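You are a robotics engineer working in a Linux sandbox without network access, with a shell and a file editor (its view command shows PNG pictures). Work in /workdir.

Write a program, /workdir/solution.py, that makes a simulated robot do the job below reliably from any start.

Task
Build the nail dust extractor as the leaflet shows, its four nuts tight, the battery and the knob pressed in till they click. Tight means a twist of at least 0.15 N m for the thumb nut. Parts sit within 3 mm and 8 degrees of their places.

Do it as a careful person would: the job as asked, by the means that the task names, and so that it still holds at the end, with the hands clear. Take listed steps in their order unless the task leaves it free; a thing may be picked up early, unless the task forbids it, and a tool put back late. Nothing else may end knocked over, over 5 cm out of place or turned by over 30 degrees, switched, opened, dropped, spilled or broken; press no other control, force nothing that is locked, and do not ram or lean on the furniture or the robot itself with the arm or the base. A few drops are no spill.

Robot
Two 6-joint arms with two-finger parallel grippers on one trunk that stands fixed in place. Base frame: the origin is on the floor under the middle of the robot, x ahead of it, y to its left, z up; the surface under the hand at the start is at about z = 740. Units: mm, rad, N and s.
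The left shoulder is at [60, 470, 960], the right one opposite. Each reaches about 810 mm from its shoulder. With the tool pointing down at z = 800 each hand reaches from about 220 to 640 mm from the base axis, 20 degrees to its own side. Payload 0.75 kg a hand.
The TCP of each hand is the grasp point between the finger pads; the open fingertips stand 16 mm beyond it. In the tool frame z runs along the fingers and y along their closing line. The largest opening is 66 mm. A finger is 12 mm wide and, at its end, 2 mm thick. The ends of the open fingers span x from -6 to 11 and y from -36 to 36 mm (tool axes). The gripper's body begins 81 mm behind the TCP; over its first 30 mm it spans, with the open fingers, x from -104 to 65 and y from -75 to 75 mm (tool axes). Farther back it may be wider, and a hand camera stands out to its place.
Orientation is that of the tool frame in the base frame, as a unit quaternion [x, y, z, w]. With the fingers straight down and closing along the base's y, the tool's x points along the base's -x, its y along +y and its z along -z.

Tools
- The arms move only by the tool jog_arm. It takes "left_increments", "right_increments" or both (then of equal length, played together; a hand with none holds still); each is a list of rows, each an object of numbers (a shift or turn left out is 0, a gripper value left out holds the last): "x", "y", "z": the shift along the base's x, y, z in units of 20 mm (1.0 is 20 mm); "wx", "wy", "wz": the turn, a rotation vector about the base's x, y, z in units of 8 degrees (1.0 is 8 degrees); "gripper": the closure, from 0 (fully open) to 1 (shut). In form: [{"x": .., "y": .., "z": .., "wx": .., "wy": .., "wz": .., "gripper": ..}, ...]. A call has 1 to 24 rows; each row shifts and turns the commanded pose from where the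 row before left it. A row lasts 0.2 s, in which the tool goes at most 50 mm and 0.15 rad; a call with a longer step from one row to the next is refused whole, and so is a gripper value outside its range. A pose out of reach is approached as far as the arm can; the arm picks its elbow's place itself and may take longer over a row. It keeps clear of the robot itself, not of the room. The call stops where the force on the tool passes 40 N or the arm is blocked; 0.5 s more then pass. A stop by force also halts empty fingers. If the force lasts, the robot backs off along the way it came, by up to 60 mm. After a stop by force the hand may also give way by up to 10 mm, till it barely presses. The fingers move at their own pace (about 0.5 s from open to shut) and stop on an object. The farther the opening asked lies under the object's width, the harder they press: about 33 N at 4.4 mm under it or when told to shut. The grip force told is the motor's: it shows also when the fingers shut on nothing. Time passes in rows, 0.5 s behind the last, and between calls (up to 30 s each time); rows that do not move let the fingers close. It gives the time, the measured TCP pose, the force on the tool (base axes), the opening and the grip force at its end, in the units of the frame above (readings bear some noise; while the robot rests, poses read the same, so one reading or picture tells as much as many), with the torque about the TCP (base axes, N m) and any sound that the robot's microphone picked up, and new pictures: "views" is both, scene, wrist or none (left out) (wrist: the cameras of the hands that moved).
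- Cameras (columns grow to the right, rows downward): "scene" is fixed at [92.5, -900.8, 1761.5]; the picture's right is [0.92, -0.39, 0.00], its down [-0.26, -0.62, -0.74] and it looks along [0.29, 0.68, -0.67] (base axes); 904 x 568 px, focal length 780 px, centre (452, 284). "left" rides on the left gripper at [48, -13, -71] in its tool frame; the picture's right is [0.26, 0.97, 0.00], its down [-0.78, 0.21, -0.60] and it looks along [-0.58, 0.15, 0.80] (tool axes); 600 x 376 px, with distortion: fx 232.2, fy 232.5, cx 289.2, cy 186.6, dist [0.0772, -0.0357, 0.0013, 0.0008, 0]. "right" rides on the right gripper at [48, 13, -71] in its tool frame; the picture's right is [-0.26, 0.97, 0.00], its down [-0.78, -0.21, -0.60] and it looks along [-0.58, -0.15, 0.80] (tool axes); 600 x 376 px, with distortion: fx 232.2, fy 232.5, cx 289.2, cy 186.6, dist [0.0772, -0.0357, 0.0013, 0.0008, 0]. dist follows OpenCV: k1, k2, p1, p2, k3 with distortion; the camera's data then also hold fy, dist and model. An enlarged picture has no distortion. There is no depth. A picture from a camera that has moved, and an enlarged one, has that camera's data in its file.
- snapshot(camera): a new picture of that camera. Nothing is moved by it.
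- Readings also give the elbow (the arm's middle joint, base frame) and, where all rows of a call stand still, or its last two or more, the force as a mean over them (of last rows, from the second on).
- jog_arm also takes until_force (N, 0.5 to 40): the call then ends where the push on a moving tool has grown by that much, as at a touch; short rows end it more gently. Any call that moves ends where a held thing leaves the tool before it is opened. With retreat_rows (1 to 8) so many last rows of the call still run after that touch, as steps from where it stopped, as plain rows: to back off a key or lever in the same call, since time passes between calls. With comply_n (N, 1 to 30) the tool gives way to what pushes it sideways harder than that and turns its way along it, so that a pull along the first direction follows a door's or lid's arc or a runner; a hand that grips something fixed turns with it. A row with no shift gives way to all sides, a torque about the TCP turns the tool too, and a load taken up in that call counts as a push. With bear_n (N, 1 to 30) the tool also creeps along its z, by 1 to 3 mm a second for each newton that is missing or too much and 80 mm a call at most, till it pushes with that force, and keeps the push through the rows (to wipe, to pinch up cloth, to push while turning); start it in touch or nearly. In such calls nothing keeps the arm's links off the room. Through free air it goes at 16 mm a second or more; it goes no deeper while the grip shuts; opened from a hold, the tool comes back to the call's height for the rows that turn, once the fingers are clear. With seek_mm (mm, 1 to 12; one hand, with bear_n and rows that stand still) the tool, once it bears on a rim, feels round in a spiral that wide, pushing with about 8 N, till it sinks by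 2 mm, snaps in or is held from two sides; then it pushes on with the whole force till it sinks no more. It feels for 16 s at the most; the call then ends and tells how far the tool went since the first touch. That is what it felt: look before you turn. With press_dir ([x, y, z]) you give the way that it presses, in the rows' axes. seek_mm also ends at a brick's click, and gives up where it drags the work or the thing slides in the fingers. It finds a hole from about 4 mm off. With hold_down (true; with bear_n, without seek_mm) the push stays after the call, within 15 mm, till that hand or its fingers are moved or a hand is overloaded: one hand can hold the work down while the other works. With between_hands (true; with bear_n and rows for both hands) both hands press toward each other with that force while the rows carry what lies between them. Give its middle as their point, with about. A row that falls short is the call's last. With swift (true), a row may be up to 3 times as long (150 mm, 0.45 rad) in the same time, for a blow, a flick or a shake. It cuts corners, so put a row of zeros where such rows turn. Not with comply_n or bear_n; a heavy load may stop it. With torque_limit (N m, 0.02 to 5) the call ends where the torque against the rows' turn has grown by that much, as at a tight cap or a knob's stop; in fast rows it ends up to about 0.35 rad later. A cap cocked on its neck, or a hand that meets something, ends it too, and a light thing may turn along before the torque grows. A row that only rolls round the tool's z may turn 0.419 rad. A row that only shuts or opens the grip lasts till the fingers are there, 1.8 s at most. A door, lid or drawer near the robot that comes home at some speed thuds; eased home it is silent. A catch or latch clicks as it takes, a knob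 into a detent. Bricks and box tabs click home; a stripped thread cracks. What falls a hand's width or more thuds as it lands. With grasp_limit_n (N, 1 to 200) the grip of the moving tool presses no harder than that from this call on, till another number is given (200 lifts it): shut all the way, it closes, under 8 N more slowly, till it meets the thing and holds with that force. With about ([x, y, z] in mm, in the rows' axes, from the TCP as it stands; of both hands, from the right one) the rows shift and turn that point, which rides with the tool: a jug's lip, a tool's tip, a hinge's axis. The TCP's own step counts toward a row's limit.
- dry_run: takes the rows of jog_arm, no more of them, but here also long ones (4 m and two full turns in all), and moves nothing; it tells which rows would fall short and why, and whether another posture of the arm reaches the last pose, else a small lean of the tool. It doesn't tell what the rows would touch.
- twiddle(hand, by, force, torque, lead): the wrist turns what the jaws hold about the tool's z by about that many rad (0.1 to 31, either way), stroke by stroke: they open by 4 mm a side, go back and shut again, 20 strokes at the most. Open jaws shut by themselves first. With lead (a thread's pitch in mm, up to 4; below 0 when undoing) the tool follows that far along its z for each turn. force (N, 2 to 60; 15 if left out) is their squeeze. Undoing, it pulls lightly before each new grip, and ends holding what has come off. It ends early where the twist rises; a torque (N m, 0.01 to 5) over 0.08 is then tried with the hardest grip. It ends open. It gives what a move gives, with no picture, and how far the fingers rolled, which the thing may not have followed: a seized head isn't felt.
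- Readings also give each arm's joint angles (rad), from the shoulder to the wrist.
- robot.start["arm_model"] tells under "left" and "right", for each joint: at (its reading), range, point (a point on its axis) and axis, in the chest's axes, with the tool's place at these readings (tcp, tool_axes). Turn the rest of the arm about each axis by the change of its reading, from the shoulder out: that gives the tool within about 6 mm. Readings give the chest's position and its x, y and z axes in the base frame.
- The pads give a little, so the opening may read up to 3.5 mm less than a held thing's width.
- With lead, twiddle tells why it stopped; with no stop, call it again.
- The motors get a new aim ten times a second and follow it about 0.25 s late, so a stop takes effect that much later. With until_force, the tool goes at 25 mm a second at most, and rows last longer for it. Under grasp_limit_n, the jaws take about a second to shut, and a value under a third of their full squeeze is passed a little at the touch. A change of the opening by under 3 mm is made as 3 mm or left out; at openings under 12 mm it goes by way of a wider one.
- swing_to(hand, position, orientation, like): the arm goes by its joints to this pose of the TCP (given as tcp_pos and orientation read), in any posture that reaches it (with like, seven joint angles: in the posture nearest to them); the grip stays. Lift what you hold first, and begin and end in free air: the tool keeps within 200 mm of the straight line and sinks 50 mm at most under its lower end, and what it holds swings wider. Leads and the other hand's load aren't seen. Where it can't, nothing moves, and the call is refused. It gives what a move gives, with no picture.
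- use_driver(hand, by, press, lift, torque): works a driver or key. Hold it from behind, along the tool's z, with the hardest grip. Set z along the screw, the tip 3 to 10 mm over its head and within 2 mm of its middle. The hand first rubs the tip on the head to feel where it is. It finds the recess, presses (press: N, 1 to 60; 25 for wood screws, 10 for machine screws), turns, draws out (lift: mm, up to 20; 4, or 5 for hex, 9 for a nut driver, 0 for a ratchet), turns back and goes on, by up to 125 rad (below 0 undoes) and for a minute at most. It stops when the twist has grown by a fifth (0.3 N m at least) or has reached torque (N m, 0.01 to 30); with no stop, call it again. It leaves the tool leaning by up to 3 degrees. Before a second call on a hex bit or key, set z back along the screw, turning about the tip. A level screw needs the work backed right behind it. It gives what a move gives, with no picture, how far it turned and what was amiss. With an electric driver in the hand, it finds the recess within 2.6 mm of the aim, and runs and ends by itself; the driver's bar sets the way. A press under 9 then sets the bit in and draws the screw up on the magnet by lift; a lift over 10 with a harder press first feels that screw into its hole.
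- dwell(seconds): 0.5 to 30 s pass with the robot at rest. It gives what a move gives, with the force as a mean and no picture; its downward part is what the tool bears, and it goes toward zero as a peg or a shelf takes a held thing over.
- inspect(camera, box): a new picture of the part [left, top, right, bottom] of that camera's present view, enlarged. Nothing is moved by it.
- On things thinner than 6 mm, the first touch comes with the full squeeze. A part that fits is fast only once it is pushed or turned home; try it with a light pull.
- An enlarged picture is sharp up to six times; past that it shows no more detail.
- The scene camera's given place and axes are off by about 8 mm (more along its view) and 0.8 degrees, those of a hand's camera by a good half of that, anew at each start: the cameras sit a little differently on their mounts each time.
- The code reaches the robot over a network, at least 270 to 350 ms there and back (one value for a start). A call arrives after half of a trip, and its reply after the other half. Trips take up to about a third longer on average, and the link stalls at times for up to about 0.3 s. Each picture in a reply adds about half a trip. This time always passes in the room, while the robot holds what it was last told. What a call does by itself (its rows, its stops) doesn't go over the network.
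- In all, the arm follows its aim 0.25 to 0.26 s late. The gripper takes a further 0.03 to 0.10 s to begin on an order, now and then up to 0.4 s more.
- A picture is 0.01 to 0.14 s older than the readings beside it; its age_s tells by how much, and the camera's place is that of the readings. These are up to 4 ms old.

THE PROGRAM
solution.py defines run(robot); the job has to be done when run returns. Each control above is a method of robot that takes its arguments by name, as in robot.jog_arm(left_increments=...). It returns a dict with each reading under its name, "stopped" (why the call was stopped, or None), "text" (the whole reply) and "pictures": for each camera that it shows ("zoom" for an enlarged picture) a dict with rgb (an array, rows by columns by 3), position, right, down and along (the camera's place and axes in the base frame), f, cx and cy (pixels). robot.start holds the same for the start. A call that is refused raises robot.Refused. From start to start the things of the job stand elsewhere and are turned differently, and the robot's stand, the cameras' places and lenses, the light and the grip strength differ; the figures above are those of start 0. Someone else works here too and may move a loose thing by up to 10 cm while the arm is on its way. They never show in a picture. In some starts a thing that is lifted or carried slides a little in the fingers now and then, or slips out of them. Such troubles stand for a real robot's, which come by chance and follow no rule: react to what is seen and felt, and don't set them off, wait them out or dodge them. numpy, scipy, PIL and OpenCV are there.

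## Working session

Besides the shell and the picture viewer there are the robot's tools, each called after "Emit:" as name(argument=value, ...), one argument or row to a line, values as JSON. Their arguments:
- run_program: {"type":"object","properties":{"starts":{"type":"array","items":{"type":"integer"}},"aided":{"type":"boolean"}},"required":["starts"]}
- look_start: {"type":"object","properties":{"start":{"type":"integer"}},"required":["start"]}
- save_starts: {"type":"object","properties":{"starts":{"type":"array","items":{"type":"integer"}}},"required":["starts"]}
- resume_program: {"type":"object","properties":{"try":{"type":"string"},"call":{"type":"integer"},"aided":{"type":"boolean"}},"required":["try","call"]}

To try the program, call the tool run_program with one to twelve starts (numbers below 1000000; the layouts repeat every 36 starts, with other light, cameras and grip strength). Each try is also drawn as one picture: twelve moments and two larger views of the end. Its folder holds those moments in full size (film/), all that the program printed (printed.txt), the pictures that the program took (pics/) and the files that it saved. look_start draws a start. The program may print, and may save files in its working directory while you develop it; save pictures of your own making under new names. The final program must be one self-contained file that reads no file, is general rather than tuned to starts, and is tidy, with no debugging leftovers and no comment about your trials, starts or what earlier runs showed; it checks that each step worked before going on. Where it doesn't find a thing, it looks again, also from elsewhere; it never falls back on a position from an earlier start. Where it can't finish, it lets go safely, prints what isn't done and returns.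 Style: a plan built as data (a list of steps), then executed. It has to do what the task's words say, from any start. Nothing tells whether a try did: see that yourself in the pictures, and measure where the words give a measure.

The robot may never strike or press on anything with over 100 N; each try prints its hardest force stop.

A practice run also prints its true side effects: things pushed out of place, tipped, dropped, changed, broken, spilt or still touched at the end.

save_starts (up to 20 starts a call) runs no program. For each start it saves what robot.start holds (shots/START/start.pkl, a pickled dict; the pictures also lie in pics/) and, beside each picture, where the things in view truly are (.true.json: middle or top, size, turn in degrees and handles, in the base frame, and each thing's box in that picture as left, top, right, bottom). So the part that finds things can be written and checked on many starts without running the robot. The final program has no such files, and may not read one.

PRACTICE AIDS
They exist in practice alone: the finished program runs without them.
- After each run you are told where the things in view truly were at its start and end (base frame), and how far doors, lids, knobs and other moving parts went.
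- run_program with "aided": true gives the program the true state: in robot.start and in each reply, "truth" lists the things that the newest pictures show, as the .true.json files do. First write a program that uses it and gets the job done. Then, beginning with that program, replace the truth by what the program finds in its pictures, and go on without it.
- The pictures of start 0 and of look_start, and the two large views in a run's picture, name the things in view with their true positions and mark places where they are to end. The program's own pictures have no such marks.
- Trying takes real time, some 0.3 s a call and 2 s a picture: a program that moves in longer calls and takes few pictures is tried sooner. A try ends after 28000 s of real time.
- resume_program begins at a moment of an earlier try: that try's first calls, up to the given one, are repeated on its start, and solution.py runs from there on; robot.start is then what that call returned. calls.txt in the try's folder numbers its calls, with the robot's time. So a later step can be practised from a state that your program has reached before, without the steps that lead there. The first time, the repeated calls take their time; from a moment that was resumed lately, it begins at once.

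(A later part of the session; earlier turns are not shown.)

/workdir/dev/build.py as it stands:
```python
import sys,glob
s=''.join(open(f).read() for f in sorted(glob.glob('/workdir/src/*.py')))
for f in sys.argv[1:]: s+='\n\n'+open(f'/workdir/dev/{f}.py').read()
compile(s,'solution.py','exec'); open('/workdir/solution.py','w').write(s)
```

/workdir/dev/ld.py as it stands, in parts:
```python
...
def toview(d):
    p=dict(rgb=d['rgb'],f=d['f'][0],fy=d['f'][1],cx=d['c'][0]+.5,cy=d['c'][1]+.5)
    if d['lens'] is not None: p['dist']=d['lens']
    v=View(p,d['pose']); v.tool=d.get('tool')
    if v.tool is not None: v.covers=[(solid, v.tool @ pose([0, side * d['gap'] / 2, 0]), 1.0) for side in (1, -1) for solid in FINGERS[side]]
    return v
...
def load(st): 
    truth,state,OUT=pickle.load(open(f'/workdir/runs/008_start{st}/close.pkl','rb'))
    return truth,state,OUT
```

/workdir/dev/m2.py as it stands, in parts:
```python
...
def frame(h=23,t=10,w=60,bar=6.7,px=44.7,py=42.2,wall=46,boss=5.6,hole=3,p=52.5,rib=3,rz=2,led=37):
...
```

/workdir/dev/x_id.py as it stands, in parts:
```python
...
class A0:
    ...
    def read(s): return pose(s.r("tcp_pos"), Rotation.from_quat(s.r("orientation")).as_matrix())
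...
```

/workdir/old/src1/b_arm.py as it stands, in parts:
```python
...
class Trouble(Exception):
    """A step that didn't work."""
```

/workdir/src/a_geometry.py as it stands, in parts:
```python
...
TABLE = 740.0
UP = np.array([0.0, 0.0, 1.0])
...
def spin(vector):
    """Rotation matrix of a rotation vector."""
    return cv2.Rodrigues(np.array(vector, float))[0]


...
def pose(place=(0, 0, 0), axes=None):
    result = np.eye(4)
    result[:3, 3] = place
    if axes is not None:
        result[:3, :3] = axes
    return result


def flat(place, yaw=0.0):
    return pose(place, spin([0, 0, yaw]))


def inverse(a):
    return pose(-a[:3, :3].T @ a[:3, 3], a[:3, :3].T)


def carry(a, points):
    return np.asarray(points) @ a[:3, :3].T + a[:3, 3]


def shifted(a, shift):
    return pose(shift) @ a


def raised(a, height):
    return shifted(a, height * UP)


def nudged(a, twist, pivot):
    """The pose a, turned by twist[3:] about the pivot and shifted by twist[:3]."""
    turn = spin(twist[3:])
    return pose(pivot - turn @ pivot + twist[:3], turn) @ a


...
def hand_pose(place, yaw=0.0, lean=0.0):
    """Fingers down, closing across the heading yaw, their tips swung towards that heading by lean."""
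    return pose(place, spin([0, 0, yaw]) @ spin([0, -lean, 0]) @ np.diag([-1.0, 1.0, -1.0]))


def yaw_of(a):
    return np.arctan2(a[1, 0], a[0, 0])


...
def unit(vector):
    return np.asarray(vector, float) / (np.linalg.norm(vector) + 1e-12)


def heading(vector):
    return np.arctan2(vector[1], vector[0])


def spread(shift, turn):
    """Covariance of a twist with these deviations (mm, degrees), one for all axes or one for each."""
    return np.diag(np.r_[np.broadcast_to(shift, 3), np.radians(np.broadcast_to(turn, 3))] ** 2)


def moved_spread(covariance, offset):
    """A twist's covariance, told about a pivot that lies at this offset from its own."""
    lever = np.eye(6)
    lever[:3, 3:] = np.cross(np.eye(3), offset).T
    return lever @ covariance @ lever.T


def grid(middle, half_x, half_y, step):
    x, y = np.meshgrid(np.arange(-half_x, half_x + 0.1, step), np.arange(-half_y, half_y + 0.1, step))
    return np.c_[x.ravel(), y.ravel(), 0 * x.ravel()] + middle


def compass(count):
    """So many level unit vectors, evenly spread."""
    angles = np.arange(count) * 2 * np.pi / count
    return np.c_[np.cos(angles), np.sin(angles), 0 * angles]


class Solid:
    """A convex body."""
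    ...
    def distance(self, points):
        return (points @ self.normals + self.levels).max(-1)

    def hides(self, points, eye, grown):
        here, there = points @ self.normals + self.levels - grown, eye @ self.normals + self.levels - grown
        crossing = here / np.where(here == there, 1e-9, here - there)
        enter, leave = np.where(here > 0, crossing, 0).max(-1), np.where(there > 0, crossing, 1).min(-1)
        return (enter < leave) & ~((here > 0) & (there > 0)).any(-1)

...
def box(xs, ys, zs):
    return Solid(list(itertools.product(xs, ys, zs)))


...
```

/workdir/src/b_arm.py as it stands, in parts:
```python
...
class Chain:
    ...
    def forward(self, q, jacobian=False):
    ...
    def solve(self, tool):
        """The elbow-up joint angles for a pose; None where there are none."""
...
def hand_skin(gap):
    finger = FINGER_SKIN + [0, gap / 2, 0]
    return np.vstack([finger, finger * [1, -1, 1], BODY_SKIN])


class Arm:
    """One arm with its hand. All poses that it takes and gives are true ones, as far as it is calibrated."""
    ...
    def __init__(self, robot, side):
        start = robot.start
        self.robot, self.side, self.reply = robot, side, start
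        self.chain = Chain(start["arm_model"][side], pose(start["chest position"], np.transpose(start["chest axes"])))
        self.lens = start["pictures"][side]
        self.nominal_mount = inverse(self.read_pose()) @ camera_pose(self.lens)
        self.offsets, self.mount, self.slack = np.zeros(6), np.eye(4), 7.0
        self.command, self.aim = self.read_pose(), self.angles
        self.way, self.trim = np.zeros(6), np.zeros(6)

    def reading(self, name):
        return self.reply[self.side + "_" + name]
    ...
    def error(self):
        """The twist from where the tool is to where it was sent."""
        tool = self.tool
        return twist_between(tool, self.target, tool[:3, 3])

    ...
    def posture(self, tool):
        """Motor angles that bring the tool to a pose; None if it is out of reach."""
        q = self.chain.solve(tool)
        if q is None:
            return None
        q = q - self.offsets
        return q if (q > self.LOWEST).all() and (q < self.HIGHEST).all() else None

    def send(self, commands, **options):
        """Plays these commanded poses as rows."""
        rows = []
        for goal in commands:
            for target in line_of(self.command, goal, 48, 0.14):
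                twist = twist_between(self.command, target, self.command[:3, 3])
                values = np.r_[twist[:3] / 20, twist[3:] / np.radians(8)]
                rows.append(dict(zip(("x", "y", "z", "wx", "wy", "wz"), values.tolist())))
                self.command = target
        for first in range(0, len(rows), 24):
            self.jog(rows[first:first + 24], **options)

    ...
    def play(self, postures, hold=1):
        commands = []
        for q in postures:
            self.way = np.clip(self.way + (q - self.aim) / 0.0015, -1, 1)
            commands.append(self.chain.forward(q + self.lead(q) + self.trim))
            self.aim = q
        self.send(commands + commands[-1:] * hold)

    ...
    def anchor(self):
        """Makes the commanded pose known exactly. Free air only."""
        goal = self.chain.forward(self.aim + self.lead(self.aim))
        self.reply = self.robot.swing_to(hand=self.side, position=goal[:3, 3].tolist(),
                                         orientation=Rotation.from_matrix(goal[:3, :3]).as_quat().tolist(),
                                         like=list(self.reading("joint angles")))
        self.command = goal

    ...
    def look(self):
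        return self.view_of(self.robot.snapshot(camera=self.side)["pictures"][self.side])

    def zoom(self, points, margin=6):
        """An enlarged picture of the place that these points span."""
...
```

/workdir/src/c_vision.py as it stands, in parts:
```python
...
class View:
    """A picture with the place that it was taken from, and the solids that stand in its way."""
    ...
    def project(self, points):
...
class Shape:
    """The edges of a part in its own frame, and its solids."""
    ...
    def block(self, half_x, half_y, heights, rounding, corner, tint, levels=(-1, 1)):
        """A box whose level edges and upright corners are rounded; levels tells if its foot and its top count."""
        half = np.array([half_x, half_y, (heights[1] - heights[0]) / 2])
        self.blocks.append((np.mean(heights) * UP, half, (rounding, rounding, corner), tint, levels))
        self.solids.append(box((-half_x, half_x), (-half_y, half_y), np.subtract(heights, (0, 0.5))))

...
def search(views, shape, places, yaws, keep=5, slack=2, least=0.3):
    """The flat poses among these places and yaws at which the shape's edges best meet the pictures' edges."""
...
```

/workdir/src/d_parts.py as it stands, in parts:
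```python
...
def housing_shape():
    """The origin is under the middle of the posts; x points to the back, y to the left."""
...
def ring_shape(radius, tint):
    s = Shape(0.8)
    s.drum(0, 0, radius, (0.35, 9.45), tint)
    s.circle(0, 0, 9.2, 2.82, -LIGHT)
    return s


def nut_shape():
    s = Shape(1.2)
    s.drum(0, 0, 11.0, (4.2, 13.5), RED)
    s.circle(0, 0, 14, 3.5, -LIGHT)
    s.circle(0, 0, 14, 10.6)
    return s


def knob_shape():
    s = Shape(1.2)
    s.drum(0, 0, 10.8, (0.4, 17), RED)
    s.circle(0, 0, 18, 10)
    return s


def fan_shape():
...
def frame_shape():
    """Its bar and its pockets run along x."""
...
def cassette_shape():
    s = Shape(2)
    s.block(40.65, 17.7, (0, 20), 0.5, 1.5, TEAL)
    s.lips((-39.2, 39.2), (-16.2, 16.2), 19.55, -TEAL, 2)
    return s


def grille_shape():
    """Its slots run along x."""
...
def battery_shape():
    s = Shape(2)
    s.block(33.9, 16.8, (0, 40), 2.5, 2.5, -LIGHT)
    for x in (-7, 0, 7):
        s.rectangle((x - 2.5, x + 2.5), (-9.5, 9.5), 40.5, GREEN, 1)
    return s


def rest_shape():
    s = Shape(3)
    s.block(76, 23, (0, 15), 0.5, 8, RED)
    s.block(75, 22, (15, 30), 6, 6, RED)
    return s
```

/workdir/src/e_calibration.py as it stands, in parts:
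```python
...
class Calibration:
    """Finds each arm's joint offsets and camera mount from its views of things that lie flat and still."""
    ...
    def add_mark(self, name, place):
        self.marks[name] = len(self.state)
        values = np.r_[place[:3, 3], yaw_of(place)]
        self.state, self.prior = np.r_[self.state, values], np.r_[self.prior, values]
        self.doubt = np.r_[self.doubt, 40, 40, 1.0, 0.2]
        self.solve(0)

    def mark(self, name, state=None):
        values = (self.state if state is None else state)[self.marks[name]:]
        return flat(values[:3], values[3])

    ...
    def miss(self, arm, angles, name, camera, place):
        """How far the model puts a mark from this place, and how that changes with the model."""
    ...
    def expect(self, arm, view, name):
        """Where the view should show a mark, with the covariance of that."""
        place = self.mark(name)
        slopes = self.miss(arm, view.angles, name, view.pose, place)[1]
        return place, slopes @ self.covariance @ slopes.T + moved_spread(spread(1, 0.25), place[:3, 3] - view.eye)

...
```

View /workdir/out/m1.png

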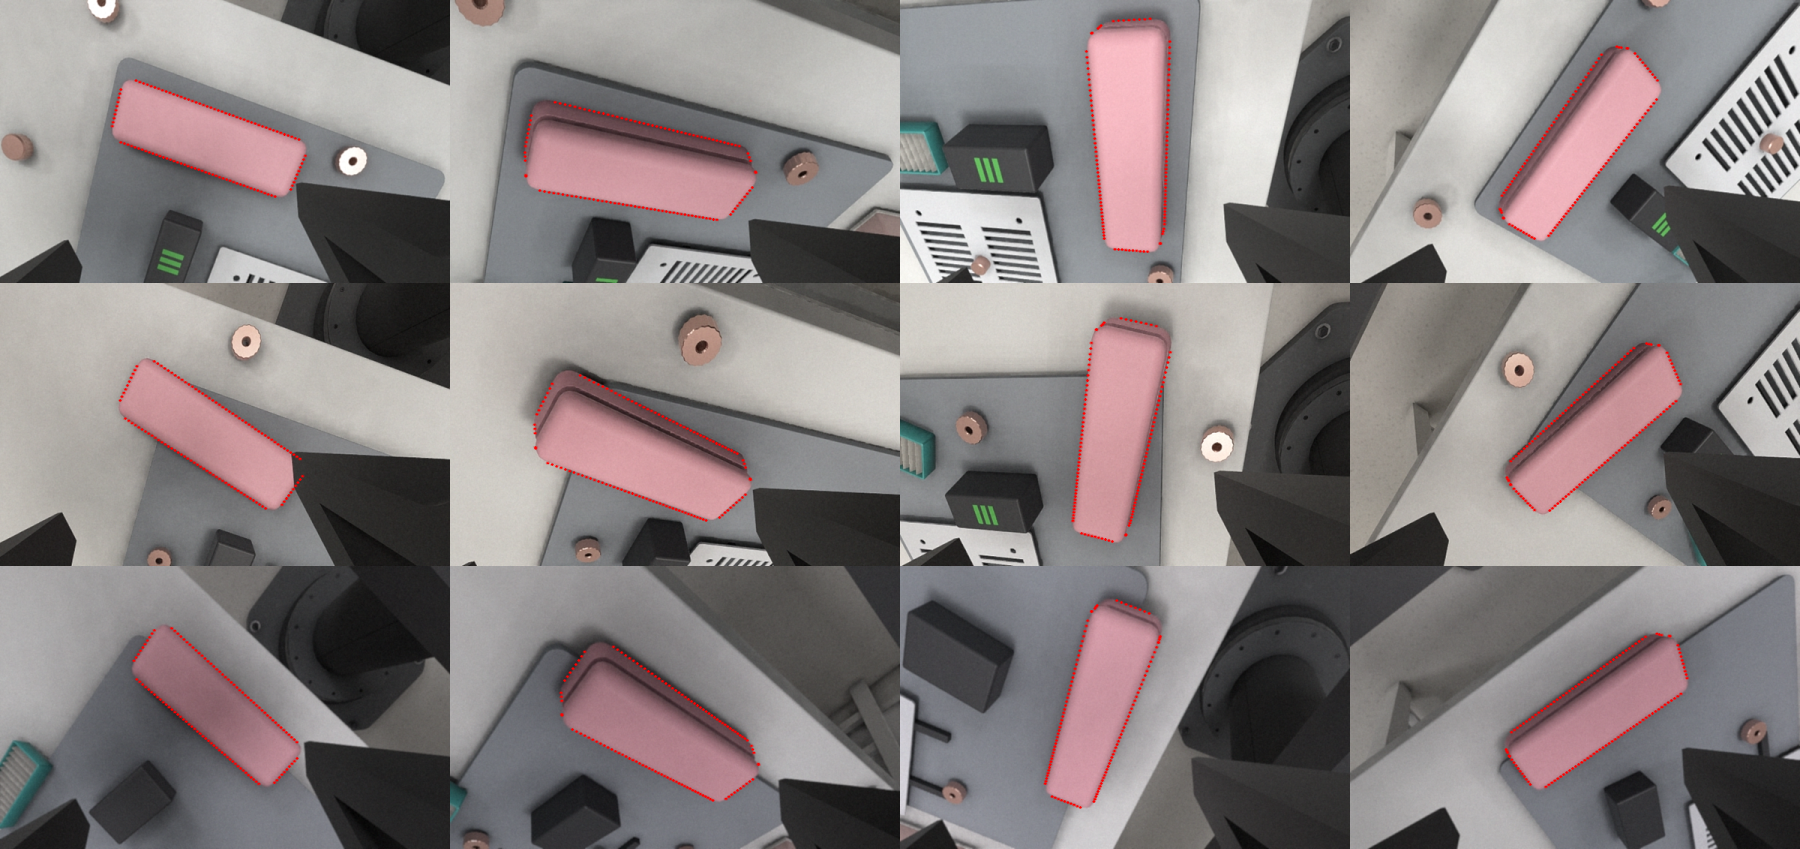

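```bash
cd /workdir && python - <<'E'
s=open('src/d_parts.py').read()
a=s.index('def rest_shape')
s=s[:a]+'''def rest_shape():
    s = Shape(3)
    s.block(76.3, 23.2, (0, 12), 0.5, 8, RED, levels=(-1,))
    s.block(76.1, 23.1, (12, 30), 7.5, 7.5, RED, levels=(1,))
    return s


class Kind:
    """A sort of part.

    turns: in how many headings it fits (0: in any).
    hold: the width of what the fingers hold, and from which height to which they may hold it.
    squeeze: the force to hold it with. handle: it is held by something round.
    colour: the name of the colour that gives it away. topples: how many of its ways to lie are looked for.
    """

    def __init__(self, name, shape, size, turns, hold, squeeze, colour, handle=False, topples=0):
        self.name, self.shape, self.size, self.turns = name, shape, np.array(size, float), turns
        self.width, self.lowest, self.highest = hold
        self.squeeze, self.colour, self.handle = squeeze, colour, handle or not turns
        self.middle = size[2] / 2 * UP
        self.radius = np.hypot(*size[:2]) / 2 if turns else size[0] / 2
        self.corners = np.vstack([solid.corners for solid in shape.solids])
        self.skin = Solid(self.corners).skin(max(6.0, self.radius / 5))
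        falls = [(0, 0, 0), (0, np.pi / 2, 0), (0, np.pi, 0), (np.pi / 2, 0, 0)][:topples + 1]
        self.stances = [self.standing(spin(fall)) for fall in falls]

    def standing(self, turn):
        """Its pose when it lies turned so, with its middle over the origin."""
        return pose(np.abs(turn[2]) @ self.size / 2 * UP - turn @ self.middle, turn)

    def alike(self, place):
        """The poses that look like this one."""
        count = self.turns or 24
        return [place @ flat((0, 0, 0), i * 2 * np.pi / count) for i in range(count)]


DAMPER = Kind("damper", ring_shape(7.49, BLUE), (15, 15, 10), 0, (15, 1.8, 10), 8, "blue", topples=1)
SPACER = Kind("spacer", ring_shape(6.03, YELLOW), (12, 12, 10), 0, (12, 1.8, 10), 15, "cream", topples=1)
FAN = Kind("fan", fan_shape(), (120, 120, 25), 4, (37, 17, 25.6), 30, "copper", handle=True)
FRAME = Kind("frame", frame_shape(), (120, 120, 23), 2, (17, 3.5, 11.5), 30, None)
CASSETTE = Kind("cassette", cassette_shape(), (81.3, 35.4, 20), 2, (35.4, 11.5, 20), 15, "teal", topples=3)
GRILLE = Kind("grille", grille_shape(), (154, 154, 15), 2, (16, 4, 15), 30, "copper", handle=True)
NUT = Kind("nut", nut_shape(), (22, 22, 14), 0, (22, 4.5, 14), 15, "copper", topples=2)
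KNOB = Kind("knob", knob_shape(), (22, 22, 18), 0, (22, 6, 18), 20, "copper", topples=2)
BATTERY = Kind("battery", battery_shape(), (68, 34, 40), 2, (34, 28, 40), 30, "black", topples=3)
REST = Kind("wrist rest", rest_shape(), (152, 46, 30), 2, (46, 5, 24), 20, "pink", topples=3)
HOUSING = housing_shape()


class Thing:
    """A part that has been found."""

    def __init__(self, kind, place, covariance):
        self.kind, self.pose, self.covariance = kind, place, covariance
        self.seated = False

    @property
    def middle(self):
        return carry(self.pose, self.kind.middle)
'''
open('src/d_parts.py','w').write(s)

s=open('src/b_arm.py').read()
s=s.replace('''        self.way, self.trim = np.zeros(6), np.zeros(6)
''','''        self.way, self.trim = np.zeros(6), np.zeros(6)
        self.load, self.grip = None, None
''')
s=s.replace('''    def send(self, commands''','''    def lifted(self, tool, level):
        """The pose raised to a level, and drawn in as far as the reach demands."""
        tool = raised(tool, max(0, level - tool[2, 3]))
        wrist = self.chain.wrist(tool)
        excess = np.hypot(*wrist[:2]) - np.sqrt((self.REACH - 4) ** 2 - wrist[2] ** 2)
        return shifted(tool, -max(0, excess) * self.chain.base @ unit(wrist * [1, 1, 0]))

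    def skin(self):
        """Points on the hand and on what it holds, in the tool frame."""
        points = hand_skin(self.gap)
        return points if self.load is None else np.vstack([points, carry(self.grip, self.load.kind.skin)])

    def send(self, commands''')
open('src/b_arm.py','w').write(s)
E
cat > src/f_bench.py <<'E'


# ---------------------------------------------------------------- the bench

SIGHT = unit([-0.27, 0, 1])


class Bench:
    """Knows where things are, and moves the hands between them."""

    def __init__(self, robot):
        self.arms = [Arm(robot, "left"), Arm(robot, "right")]
        self.calibration = Calibration(self.arms)
        self.housing, self.middle, self.fixtures = None, None, []
        self.things, self.away = [], []
        self.chance = np.random.default_rng(0)

    def lay_out(self, housing):
        """The housing stands in the middle of the work space; walls, shelves and the leaflet lie beyond that."""
        self.housing, self.middle = housing, carry(housing, (25, -26, 0))
        leaflet = Solid([(x, y, z) for x, z in ((185, 0), (450, 0), (450, 315)) for y in (-400, 350)])
        beyond = [leaflet, box((-400, 600), (600, 700), (0, 800)), box((100, 600), (-900, -615), (0, 800))]
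        self.fixtures = [(solid, pose(self.middle)) for solid in beyond] + [(solid, housing) for solid in HOUSING.solids]

    def solids(self, but=()):
        return self.fixtures + [(solid, thing.pose) for thing in self.things if thing not in but
                                for solid in thing.kind.shape.solids]

    def room(self, points, but=(), enough=25.0):
        """How far each point is from the table and from all that stands on it, up to what is enough."""
        room = np.minimum(points[:, 2] - TABLE, enough)
        low, high = points.min(0) - enough, points.max(0) + enough
        for solid, place in self.solids(but):
            corners = carry(place, solid.corners)
            if (corners.min(0) < high).all() and (corners.max(0) > low).all():
                room = np.minimum(room, solid.distance(carry(inverse(place), points)))
        return room

    def in_sight(self, eye, points, but=()):
        shown = np.ones(len(points), bool)
        for solid, place in self.solids(but):
            back = inverse(place)
            shown &= ~solid.hides(carry(back, points), carry(back, eye), 0)
        return shown

    def way(self, arm, goal):
        """Postures that lead to a pose through free air, the lowest such way; None if there is none."""
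        skin, but = arm.skin(), [arm.load]
        ends = np.array([self.room(carry(tool, skin), but).min() for tool in (arm.target, goal)])
        for level in (0, 860, 900, 950, 1020):
            corners = [arm.aim] + [arm.posture(tool) for tool in (arm.lifted(arm.target, level), arm.lifted(goal, level), goal)]
            if any(q is None for q in corners):
                continue
            postures = []
            for a, b in zip(corners, corners[1:]):
                steps = np.abs(b - a) / [0.06, 0.06, 0.11, 0.12, 0.12, 0.13] * (1.5 if arm.load else 1)
                shares = np.linspace(0, 1, int(np.ceil(steps.max() * 1.3)) + 1)[1:]
                postures += [a + (b - a) * (share - np.sin(2 * np.pi * share) / 15) for share in shares]
            tools = [arm.chain.forward(q + arm.offsets) for q in postures]
            gone = np.array([[np.linalg.norm(tool[:3, 3] - end[:3, 3]) for end in (arm.target, goal)] for tool in tools])
            if all(self.room(carry(tool, skin), but).min() > min(22, (ends - 3 + far * 0.2).min()) for tool, far in zip(tools, gone)):
                return postures
        return None

    def travel(self, arm, goal):
        """Takes a hand to a pose, with the other one out of the way."""
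        for other in self.arms:
            if other is not arm:
                self.park(other)
        if arm in self.away:
            self.away.remove(arm)
        self.go(arm, goal)

    def go(self, arm, goal):
        postures = self.way(arm, goal)
        if postures is None:
            raise Trouble("there is no free way for the %s hand" % arm.side)
        arm.trim = np.zeros(6)
        arm.play(postures or [arm.aim])
        if np.linalg.norm(arm.error[:3]) > 15:
            arm.anchor()

    def park(self, arm):
        if arm not in self.away:
            self.go(arm, hand_pose(arm.chain.shoulder * [0, 0.9, 0] + [320, 0, 1020]))
            self.away.append(arm)

    def aimed(self, arm, target, distance, yaw, lean, roll=0.0):
        """The tool pose that shows a target in the part of the picture that the fingers leave free."""
        tool = hand_pose((0, 0, 0), heading(target - arm.chain.shoulder) + yaw, lean) @ pose(axes=spin([roll, 0, 0]))
        return shifted(tool, target - carry(tool, arm.nominal_mount[:3, 3] + distance * SIGHT))

    def is_free(self, arm, tool):
        return self.room(carry(tool, arm.skin()), [arm.load]).min() > 22

    def vantage(self, target, distance, unlike=(), but=(), arms=None):
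        """An arm and a pose for it that show the target well, from another side than these eyes."""
        options = []
        for arm, yaw, lean in itertools.product(arms or self.arms, np.arange(-3, 4) * 0.5, np.arange(-3, 4) * 0.2):
            tool = self.aimed(arm, target, distance, yaw, lean)
            q, eye = arm.posture(tool), arm.camera(tool)[:3, 3]
            if q is not None:
                sight = unit(eye - target)
                apart = min([np.arccos(np.clip(sight @ unit(other - target), -1, 1)) for other in unlike], default=1)
                cost = (np.abs(q - arm.aim).max() + 1.5 * (arm in self.away) + 4 * abs(np.arccos(sight[2]) - 0.35)
                        + 15 * max(0, 0.55 - apart))
                options.append((cost, arm, tool, eye))
        around = target + 8 * compass(4)
        for _, arm, tool, eye in sorted(options, key=lambda option: option[0]):
            if self.in_sight(eye, around, but).all() and self.is_free(arm, tool) and self.way(arm, tool) is not None:
                return arm, tool
        raise Trouble("no hand can look at %.0f, %.0f" % tuple(target[:2]))
E
cat > src/g_survey.py <<'E'


# ---------------------------------------------------------------- finding the housing

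HOUSING_CORNERS = np.array([(x, y, 60) for x in (-82, 132) for y in (-134, 82)])


def merit(fit):
    return fit.quality * min(1, fit.count / 300)


def find_housing(bench):
    """Looks over the table till the housing shows, and makes it the mark for the calibration."""
    arm = bench.arms[0]
    for place, lean in (((350, 100, 1040), 0), ((370, 200, 1060), 0.2), ((330, 30, 1060), 0.25), ((300, 150, 1080), 0.1)):
        bench.travel(arm, hand_pose(place, 0, lean))
        view = arm.look()
        guesses = search([view], HOUSING, grid([470, 80, TABLE], 130, 200, 8), np.radians(np.arange(-180, 180, 5.0)), 8)
        fit = max((Fit([view], HOUSING, guess, moved_spread(spread(9, 4), guess[:3, 3] - view.eye)
                       + spread([10, 10, 1], [0.1, 0.1, 4])) for guess in guesses), key=merit)
        if merit(fit) > 0.48:
            bench.calibration.add_mark("housing", flat([*fit.pose[:2, 3], TABLE], yaw_of(fit.pose)))
            bench.calibration.add(arm, view, "housing", fit)
            bench.lay_out(bench.calibration.mark("housing"))
            return
    raise Trouble("the housing isn't to be seen")


def telling_poses(bench, arm, count):
    """Poses from which a view of the housing tells most about the arm."""
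    calibration, options = bench.calibration, []
    target = carry(bench.housing, (20, -30, 50))
    for _ in range(2500):
        distance, *angles = bench.chance.uniform([200, -2, -0.4, -0.5], [420, 2, 0.8, 0.5])
        tool = bench.aimed(arm, target, distance, *angles)
        q = arm.posture(tool)
        if q is not None and abs(q[3]) < 1 and len(options) < 250 and bench.room(carry(tool, arm.skin()), enough=70).min() > 60:
            camera = arm.camera(tool)
            noise = moved_spread(spread(0.25, 0.06), target - camera[:3, 3]) + spread(distance ** 2 / 3e5, distance / 3000)
            options.append((tool, calibration.miss(arm, q, "housing", camera, bench.housing)[1], noise))
    doubt, chosen = calibration.covariance, []
    while options and len(chosen) < count:
        gains = [np.linalg.det(slopes @ doubt @ slopes.T + noise) / np.linalg.det(noise) for _, slopes, noise in options]
        tool, slopes, noise = options.pop(np.argmax(gains))
        doubt = doubt - doubt @ slopes.T @ np.linalg.solve(slopes @ doubt @ slopes.T + noise, slopes @ doubt)
        chosen.append(arm.posture(tool))
    return chosen


def sight_housing(bench, arm):
    """Adds the present view of the housing to the calibration; tells whether that worked."""
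    view = arm.look()
    guess, doubt = bench.calibration.expect(arm, view, "housing")
    twists = bench.chance.multivariate_normal(np.zeros(6), doubt, 25 if np.trace(doubt[:3, :3]) > 50 else 2)
    starts = [guess] + [nudged(guess, twist, guess[:3, 3]) for twist in twists]
    fit = max((Fit([view], HOUSING, guess, doubt, start=start) for start in starts), key=merit)
    fit = Fit([arm.zoom(carry(fit.pose, HOUSING_CORNERS), 12), view], HOUSING, guess, doubt * 25, Fit.FINE, fit.pose)
    if merit(fit) > 0.48:
        bench.calibration.add(arm, view, "housing", fit)
        bench.lay_out(bench.calibration.mark("housing"))
    return merit(fit) > 0.48


def calibrate(bench):
    for arm in bench.arms:
        arm.anchor()
    find_housing(bench)
    for arm in bench.arms:
        missing = 9
        for _ in range(3):
            postures = telling_poses(bench, arm, missing)
            while postures:
                q = postures.pop(np.argmin([np.abs(q - arm.aim).max() for q in postures]))
                goal = arm.chain.forward(q + arm.offsets)
                if bench.way(arm, goal) is not None:
                    bench.travel(arm, goal)
                    missing -= sight_housing(bench, arm)
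        if missing > 2:
            raise Trouble("the %s arm can't be calibrated" % arm.side)
        arm.slack = 1.5


# ---------------------------------------------------------------- finding the parts

def work_space(bench):
    """Spots all over the table where parts may lie."""
    spots = grid(bench.middle + [0, -20, 12], 200, 560, 20)
    return spots[bench.room(spots, bench.things, 11) > 10]


def sweep(bench, spots):
    """Views that between them show all these spots."""
    lens = {arm: View(arm.lens, None) for arm in bench.arms}
    while len(spots):
        options = []
        for _ in range(300):
            arm = bench.arms[bench.chance.integers(2)]
            target = spots[bench.chance.integers(len(spots))]
            tool = bench.aimed(arm, target, *bench.chance.uniform([280, -1.6, -0.5], [340, 1.6, 0.45]))
            q, view = arm.posture(tool), lens[arm]
            if q is not None:
                view.pose = arm.camera(tool)
                pixels, sights = view.project(spots), view.eye - spots
                shown = ((np.abs(pixels - [290, 56]) < [270, 46]).all(1) & (np.linalg.norm(sights, axis=1) < 430)
                         & (np.linalg.norm(sights[:, :2], axis=1) < 0.9 * sights[:, 2]))
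                effort = 1.5 + np.abs(q - arm.aim).max() + 2 * (arm in bench.away)
                options.append((shown.sum() / effort, arm, tool, shown))
        for _, arm, tool, shown in sorted(options, key=lambda option: -option[0]):
            shown &= bench.in_sight(arm.camera(tool)[:3, 3], spots)
            if shown.any() and bench.is_free(arm, tool) and bench.way(arm, tool) is not None:
                break
        else:
            return
        bench.travel(arm, tool)
        spots = spots[~shown]
        yield arm.look()
E
cat > dev/x_survey.py <<'E'
import pickle,time
np.set_printoptions(suppress=True,precision=1,linewidth=200)
def keep(v,gap=66): return dict(rgb=v.rgb,pose=v.pose,f=v.focal,c=v.centre,lens=v.lens,tool=v.tool,gap=gap)
_add=Calibration.add
Q=[]
def add(self,arm,view,name,fit): Q.append(merit(fit)); _add(self,arm,view,name,fit)
Calibration.add=add
def run(robot):
    b=Bench(robot); calibrate(b); cal=b.calibration
    print('q',(np.array(Q)*100).astype(int),'misfit',np.array(cal.misfits).astype(int),'t',[a.reply['time'] for a in b.arms],time.process_time())
    V=[keep(v) for v in sweep(b,work_space(b))]
    print(len(V),'t',[a.reply['time'] for a in b.arms],time.process_time())
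    pickle.dump((robot.start.get('truth'),cal.state,b.housing,V),open('survey.pkl','wb'))
E
python dev/build.py x_survey
```

```text
(no output)
```

Emit:
run_program(
  starts=[0,10,13],
  aided=true,
)

```text
start 0: the program ran to its end; ended at 306 s after 139 calls; force stops 0; side effects: none; picture: runs/010_start0/film.png
truly, at the start (base frame, mm): extractor housing middle [511.0, 155.0, 784.0], turned -89.0 degrees; fan damper middle [341.0, 471.0, 745.0], turned 39.0 degrees; frame spacer middle [684.0, 294.0, 745.0], turned -134.0 degrees; fan damper middle [413.0, 342.0, 753.0], turned -103.0 degrees; frame spacer middle [642.0, 302.0, 745.0], turned -24.0 degrees; fan damper middle [346.0, 161.0, 745.0], turned 131.0 degrees; frame spacer middle [424.0, 544.0, 753.0], turned -102.0 degrees; fan damper middle [370.0, 283.0, 745.0], turned 19.0 degrees; frame spacer middle [482.0, 359.0, 753.0], turned -69.0 degrees; extractor fan middle [538.0, 620.0, 760.0], turned -126.0 degrees; filter frame middle [563.0, 406.0, 759.0], turned -90.0 degrees; filter cassette middle [494.0, -249.0, 758.0], turned 118.0 degrees; filter cassette middle [683.0, -291.0, 755.0], turned -144.0 degrees; extractor grille middle [566.0, -67.0, 763.0], turned -88.0 degrees; wrist rest middle [355.0, -106.0, 761.0], turned -101.0 degrees; thumb nut middle [445.0, -18.0, 755.0], turned 148.0 degrees
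truly, at the end (base frame, mm): extractor housing middle [511.0, 155.0, 784.0], turned -89.0 degrees; fan damper middle [341.0, 471.0, 745.0], turned 39.0 degrees; frame spacer middle [684.0, 294.0, 745.0], turned -134.0 degrees; fan damper middle [413.0, 342.0, 753.0], turned -103.0 degrees; frame spacer middle [642.0, 302.0, 745.0], turned -24.0 degrees; fan damper middle [346.0, 161.0, 745.0], turned 131.0 degrees; fan damper middle [370.0, 283.0, 745.0], turned 19.0 degrees; frame spacer middle [482.0, 359.0, 753.0], turned -69.0 degrees; extractor fan middle [538.0, 620.0, 760.0], turned -126.0 degrees; filter frame middle [563.0, 406.0, 759.0], turned -90.0 degrees; filter cassette middle [494.0, -249.0, 758.0], turned 118.0 degrees; filter cassette middle [683.0, -291.0, 755.0], turned -144.0 degrees; extractor grille middle [566.0, -67.0, 763.0], turned -88.0 degrees; wrist rest middle [355.0, -106.0, 761.0], turned -101.0 degrees; thumb nut middle [445.0, -18.0, 755.0], turned 148.0 degrees; thumb nut middle [370.0, 56.0, 747.0], turned -100.0 degrees
q [70 53 70 70 61 76 73 72 71 70 77 77 73 78 78 79 72 76 76] misfit [ 1  3  4  5  2  1  9 21 12  7  1  2 10  8  1 11  6  3  2] t [73.4, 124.2] 13.827678455
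32 t [305.1, 245.8] 15.551752805

start 10: the program ran to its end; ended at 306 s after 141 calls; force stops 0; side effects: none; picture: runs/010_start10/film.png
truly, at the start (base frame, mm): extractor housing middle [502.0, -3.0, 784.0], turned 88.0 degrees; fan damper middle [259.0, 323.0, 745.0], turned -173.0 degrees; frame spacer middle [264.0, 248.0, 745.0], turned -110.0 degrees; fan damper middle [293.0, 317.0, 745.0], turned -172.0 degrees; frame spacer middle [277.0, 443.0, 745.0], turned 27.0 degrees; fan damper middle [394.0, 287.0, 753.0], turned 61.0 degrees; frame spacer middle [369.0, 447.0, 753.0], turned 8.0 degrees; fan damper middle [326.0, 53.0, 745.0], turned 13.0 degrees; frame spacer middle [282.0, 404.0, 745.0], turned 75.0 degrees; extractor fan middle [511.0, 495.0, 758.0], turned 12.0 degrees; filter frame middle [531.0, 244.0, 759.0], turned -85.0 degrees; filter cassette middle [481.0, -496.0, 750.0], turned 54.0 degrees; filter cassette middle [615.0, -390.0, 755.0], turned -97.0 degrees; extractor grille middle [502.0, -223.0, 763.0], turned -90.0 degrees; wrist rest middle [344.0, -341.0, 763.0], turned -90.0 degrees; thumb nut middle [290.0, -116.0, 747.0], turned -155.0 degrees
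truly, at the end (base frame, mm): extractor housing middle [502.0, -3.0, 784.0], turned 88.0 degrees; fan damper middle [259.0, 323.0, 745.0], turned -173.0 degrees; fan damper middle [293.0, 317.0, 745.0], turned -172.0 degrees; fan damper middle [394.0, 287.0, 753.0], turned 61.0 degrees; fan damper middle [326.0, 53.0, 745.0], turned 13.0 degrees; extractor fan middle [511.0, 495.0, 758.0], turned 12.0 degrees; filter frame middle [531.0, 244.0, 759.0], turned -85.0 degrees; filter cassette middle [481.0, -496.0, 750.0], turned 54.0 degrees; filter cassette middle [615.0, -390.0, 755.0], turned -97.0 degrees; extractor grille middle [502.0, -223.0, 763.0], turned -90.0 degrees; wrist rest middle [344.0, -341.0, 763.0], turned -90.0 degrees; thumb nut middle [290.0, -116.0, 747.0], turned -155.0 degrees; thumb nut middle [296.0, -471.0, 747.0], turned -121.0 degrees; thumb nut middle [269.0, -415.0, 747.0], turned -120.0 degrees; thumb nut middle [302.0, -42.0, 747.0], turned -53.0 degrees; battery pack middle [444.0, -339.0, 769.0], turned -90.0 degrees
q [70 72 72 67 74 73 71 80 77 74 72 73 74 75 74 77 77 75 72] misfit [ 0  5  1  1 16  3  3  2  3  2  0  2  9  3  3  6  6  1  2] t [67.9, 116.9] 12.943602715
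32 t [305.4, 290.4] 14.721373294

start 13: the program ran to its end; ended at 262 s after 127 calls; force stops 0; side effects: none; picture: runs/010_start13/film.png
truly, at the start (base frame, mm): extractor housing middle [460.0, 200.0, 784.0], turned -90.0 degrees; fan damper middle [343.0, 660.0, 745.0], turned -19.0 degrees; frame spacer middle [400.0, 644.0, 745.0], turned -99.0 degrees; fan damper middle [308.0, 294.0, 745.0], turned 78.0 degrees; frame spacer middle [385.0, 386.0, 753.0], turned 143.0 degrees; fan damper middle [289.0, 679.0, 745.0], turned -30.0 degrees; frame spacer middle [312.0, 543.0, 753.0], turned -71.0 degrees; fan damper middle [266.0, 348.0, 745.0], turned -136.0 degrees; frame spacer middle [291.0, 146.0, 745.0], turned 172.0 degrees; extractor fan middle [530.0, 566.0, 760.0], turned 54.0 degrees; filter frame middle [487.0, 402.0, 759.0], turned -89.0 degrees; filter cassette middle [486.0, -246.0, 755.0], turned 90.0 degrees; filter cassette middle [619.0, -225.0, 755.0], turned 76.0 degrees; extractor grille middle [549.0, -25.0, 763.0], turned 171.0 degrees; wrist rest middle [308.0, -137.0, 763.0], turned 90.0 degrees; thumb nut middle [264.0, 101.0, 747.0], turned 149.0 degrees
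truly, at the end (base frame, mm): extractor housing middle [460.0, 200.0, 784.0], turned -90.0 degrees; fan damper middle [343.0, 660.0, 745.0], turned -19.0 degrees; frame spacer middle [400.0, 644.0, 745.0], turned -99.0 degrees; fan damper middle [308.0, 294.0, 745.0], turned 78.0 degrees; frame spacer middle [385.0, 386.0, 753.0], turned 143.0 degrees; fan damper middle [289.0, 679.0, 745.0], turned -30.0 degrees; frame spacer middle [312.0, 543.0, 753.0], turned -71.0 degrees; fan damper middle [266.0, 348.0, 745.0], turned -136.0 degrees; frame spacer middle [291.0, 146.0, 745.0], turned 172.0 degrees; extractor fan middle [530.0, 566.0, 760.0], turned 54.0 degrees; filter frame middle [487.0, 402.0, 759.0], turned -89.0 degrees; filter cassette middle [486.0, -246.0, 755.0], turned 90.0 degrees; filter cassette middle [619.0, -225.0, 755.0], turned 76.0 degrees; extractor grille middle [549.0, -25.0, 763.0], turned 171.0 degrees; wrist rest middle [308.0, -137.0, 763.0], turned 90.0 degrees; thumb nut middle [264.0, 101.0, 747.0], turned 149.0 degrees
q [63 57 69 68 65 70 70 70 73 74 64 67 67 67 64 61 57 56 64] misfit [1 2 1 2 5 3 4 4 1 4 4 6 8 0 3 4 3 3 4] t [70.3, 114.8] 13.283777507
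28 t [259.2, 261.1] 14.833266677
```

```bash
cd /workdir && cat > dev/s1.py <<'E'
exec(open('/workdir/dev/ld.py').read())
truth,state,H,V=pickle.load(open(f'/workdir/runs/{sys.argv[1]}/survey.pkl','rb'))
ims=[]
for d in V[:20]:
    v=toview(d); im=v.rgb[:140,:,::-1].copy()
    t=cv2.GaussianBlur(v.tone,(0,0),1.0)[:140]; L=t.mean(-1); c=np.stack([t[...,0]-t[...,1],t[...,1]-t[...,2]],-1)
    w=np.median(c[:110][L[:110]>np.percentile(L[:110],70)],0); print(w.round(3),end=' '); c=c-w
    m=np.clip(128+np.stack([-c[...,1],0*L,c[...,0]],-1)*900,0,255).astype(np.uint8)
    ims+= [im,m]
tile(ims,4,'out/m1.png'); im=cv2.imread('out/m1.png'); cv2.imwrite('out/m1.png',cv2.resize(im,None,fx=.8,fy=.8,interpolation=cv2.INTER_AREA))
E
python dev/s1.py 010_start0
```

```text
[0.01 0.02] [0.01 0.02] [0.01 0.02] [-0.01  0.01] [-0.01  0.01] [-0.01  0.01] [-0.    0.01] [-0.01  0.01] [-0.    0.01] [-0.01  0.01] [0.01 0.02] [0.01 0.02] [0.01 0.02] [-0.01  0.02] [-0.01  0.01] [-0.01  0.01] [-0.  0.] [-0.01  0.01] [-0.01  0.01] [0.01 0.02] 
```

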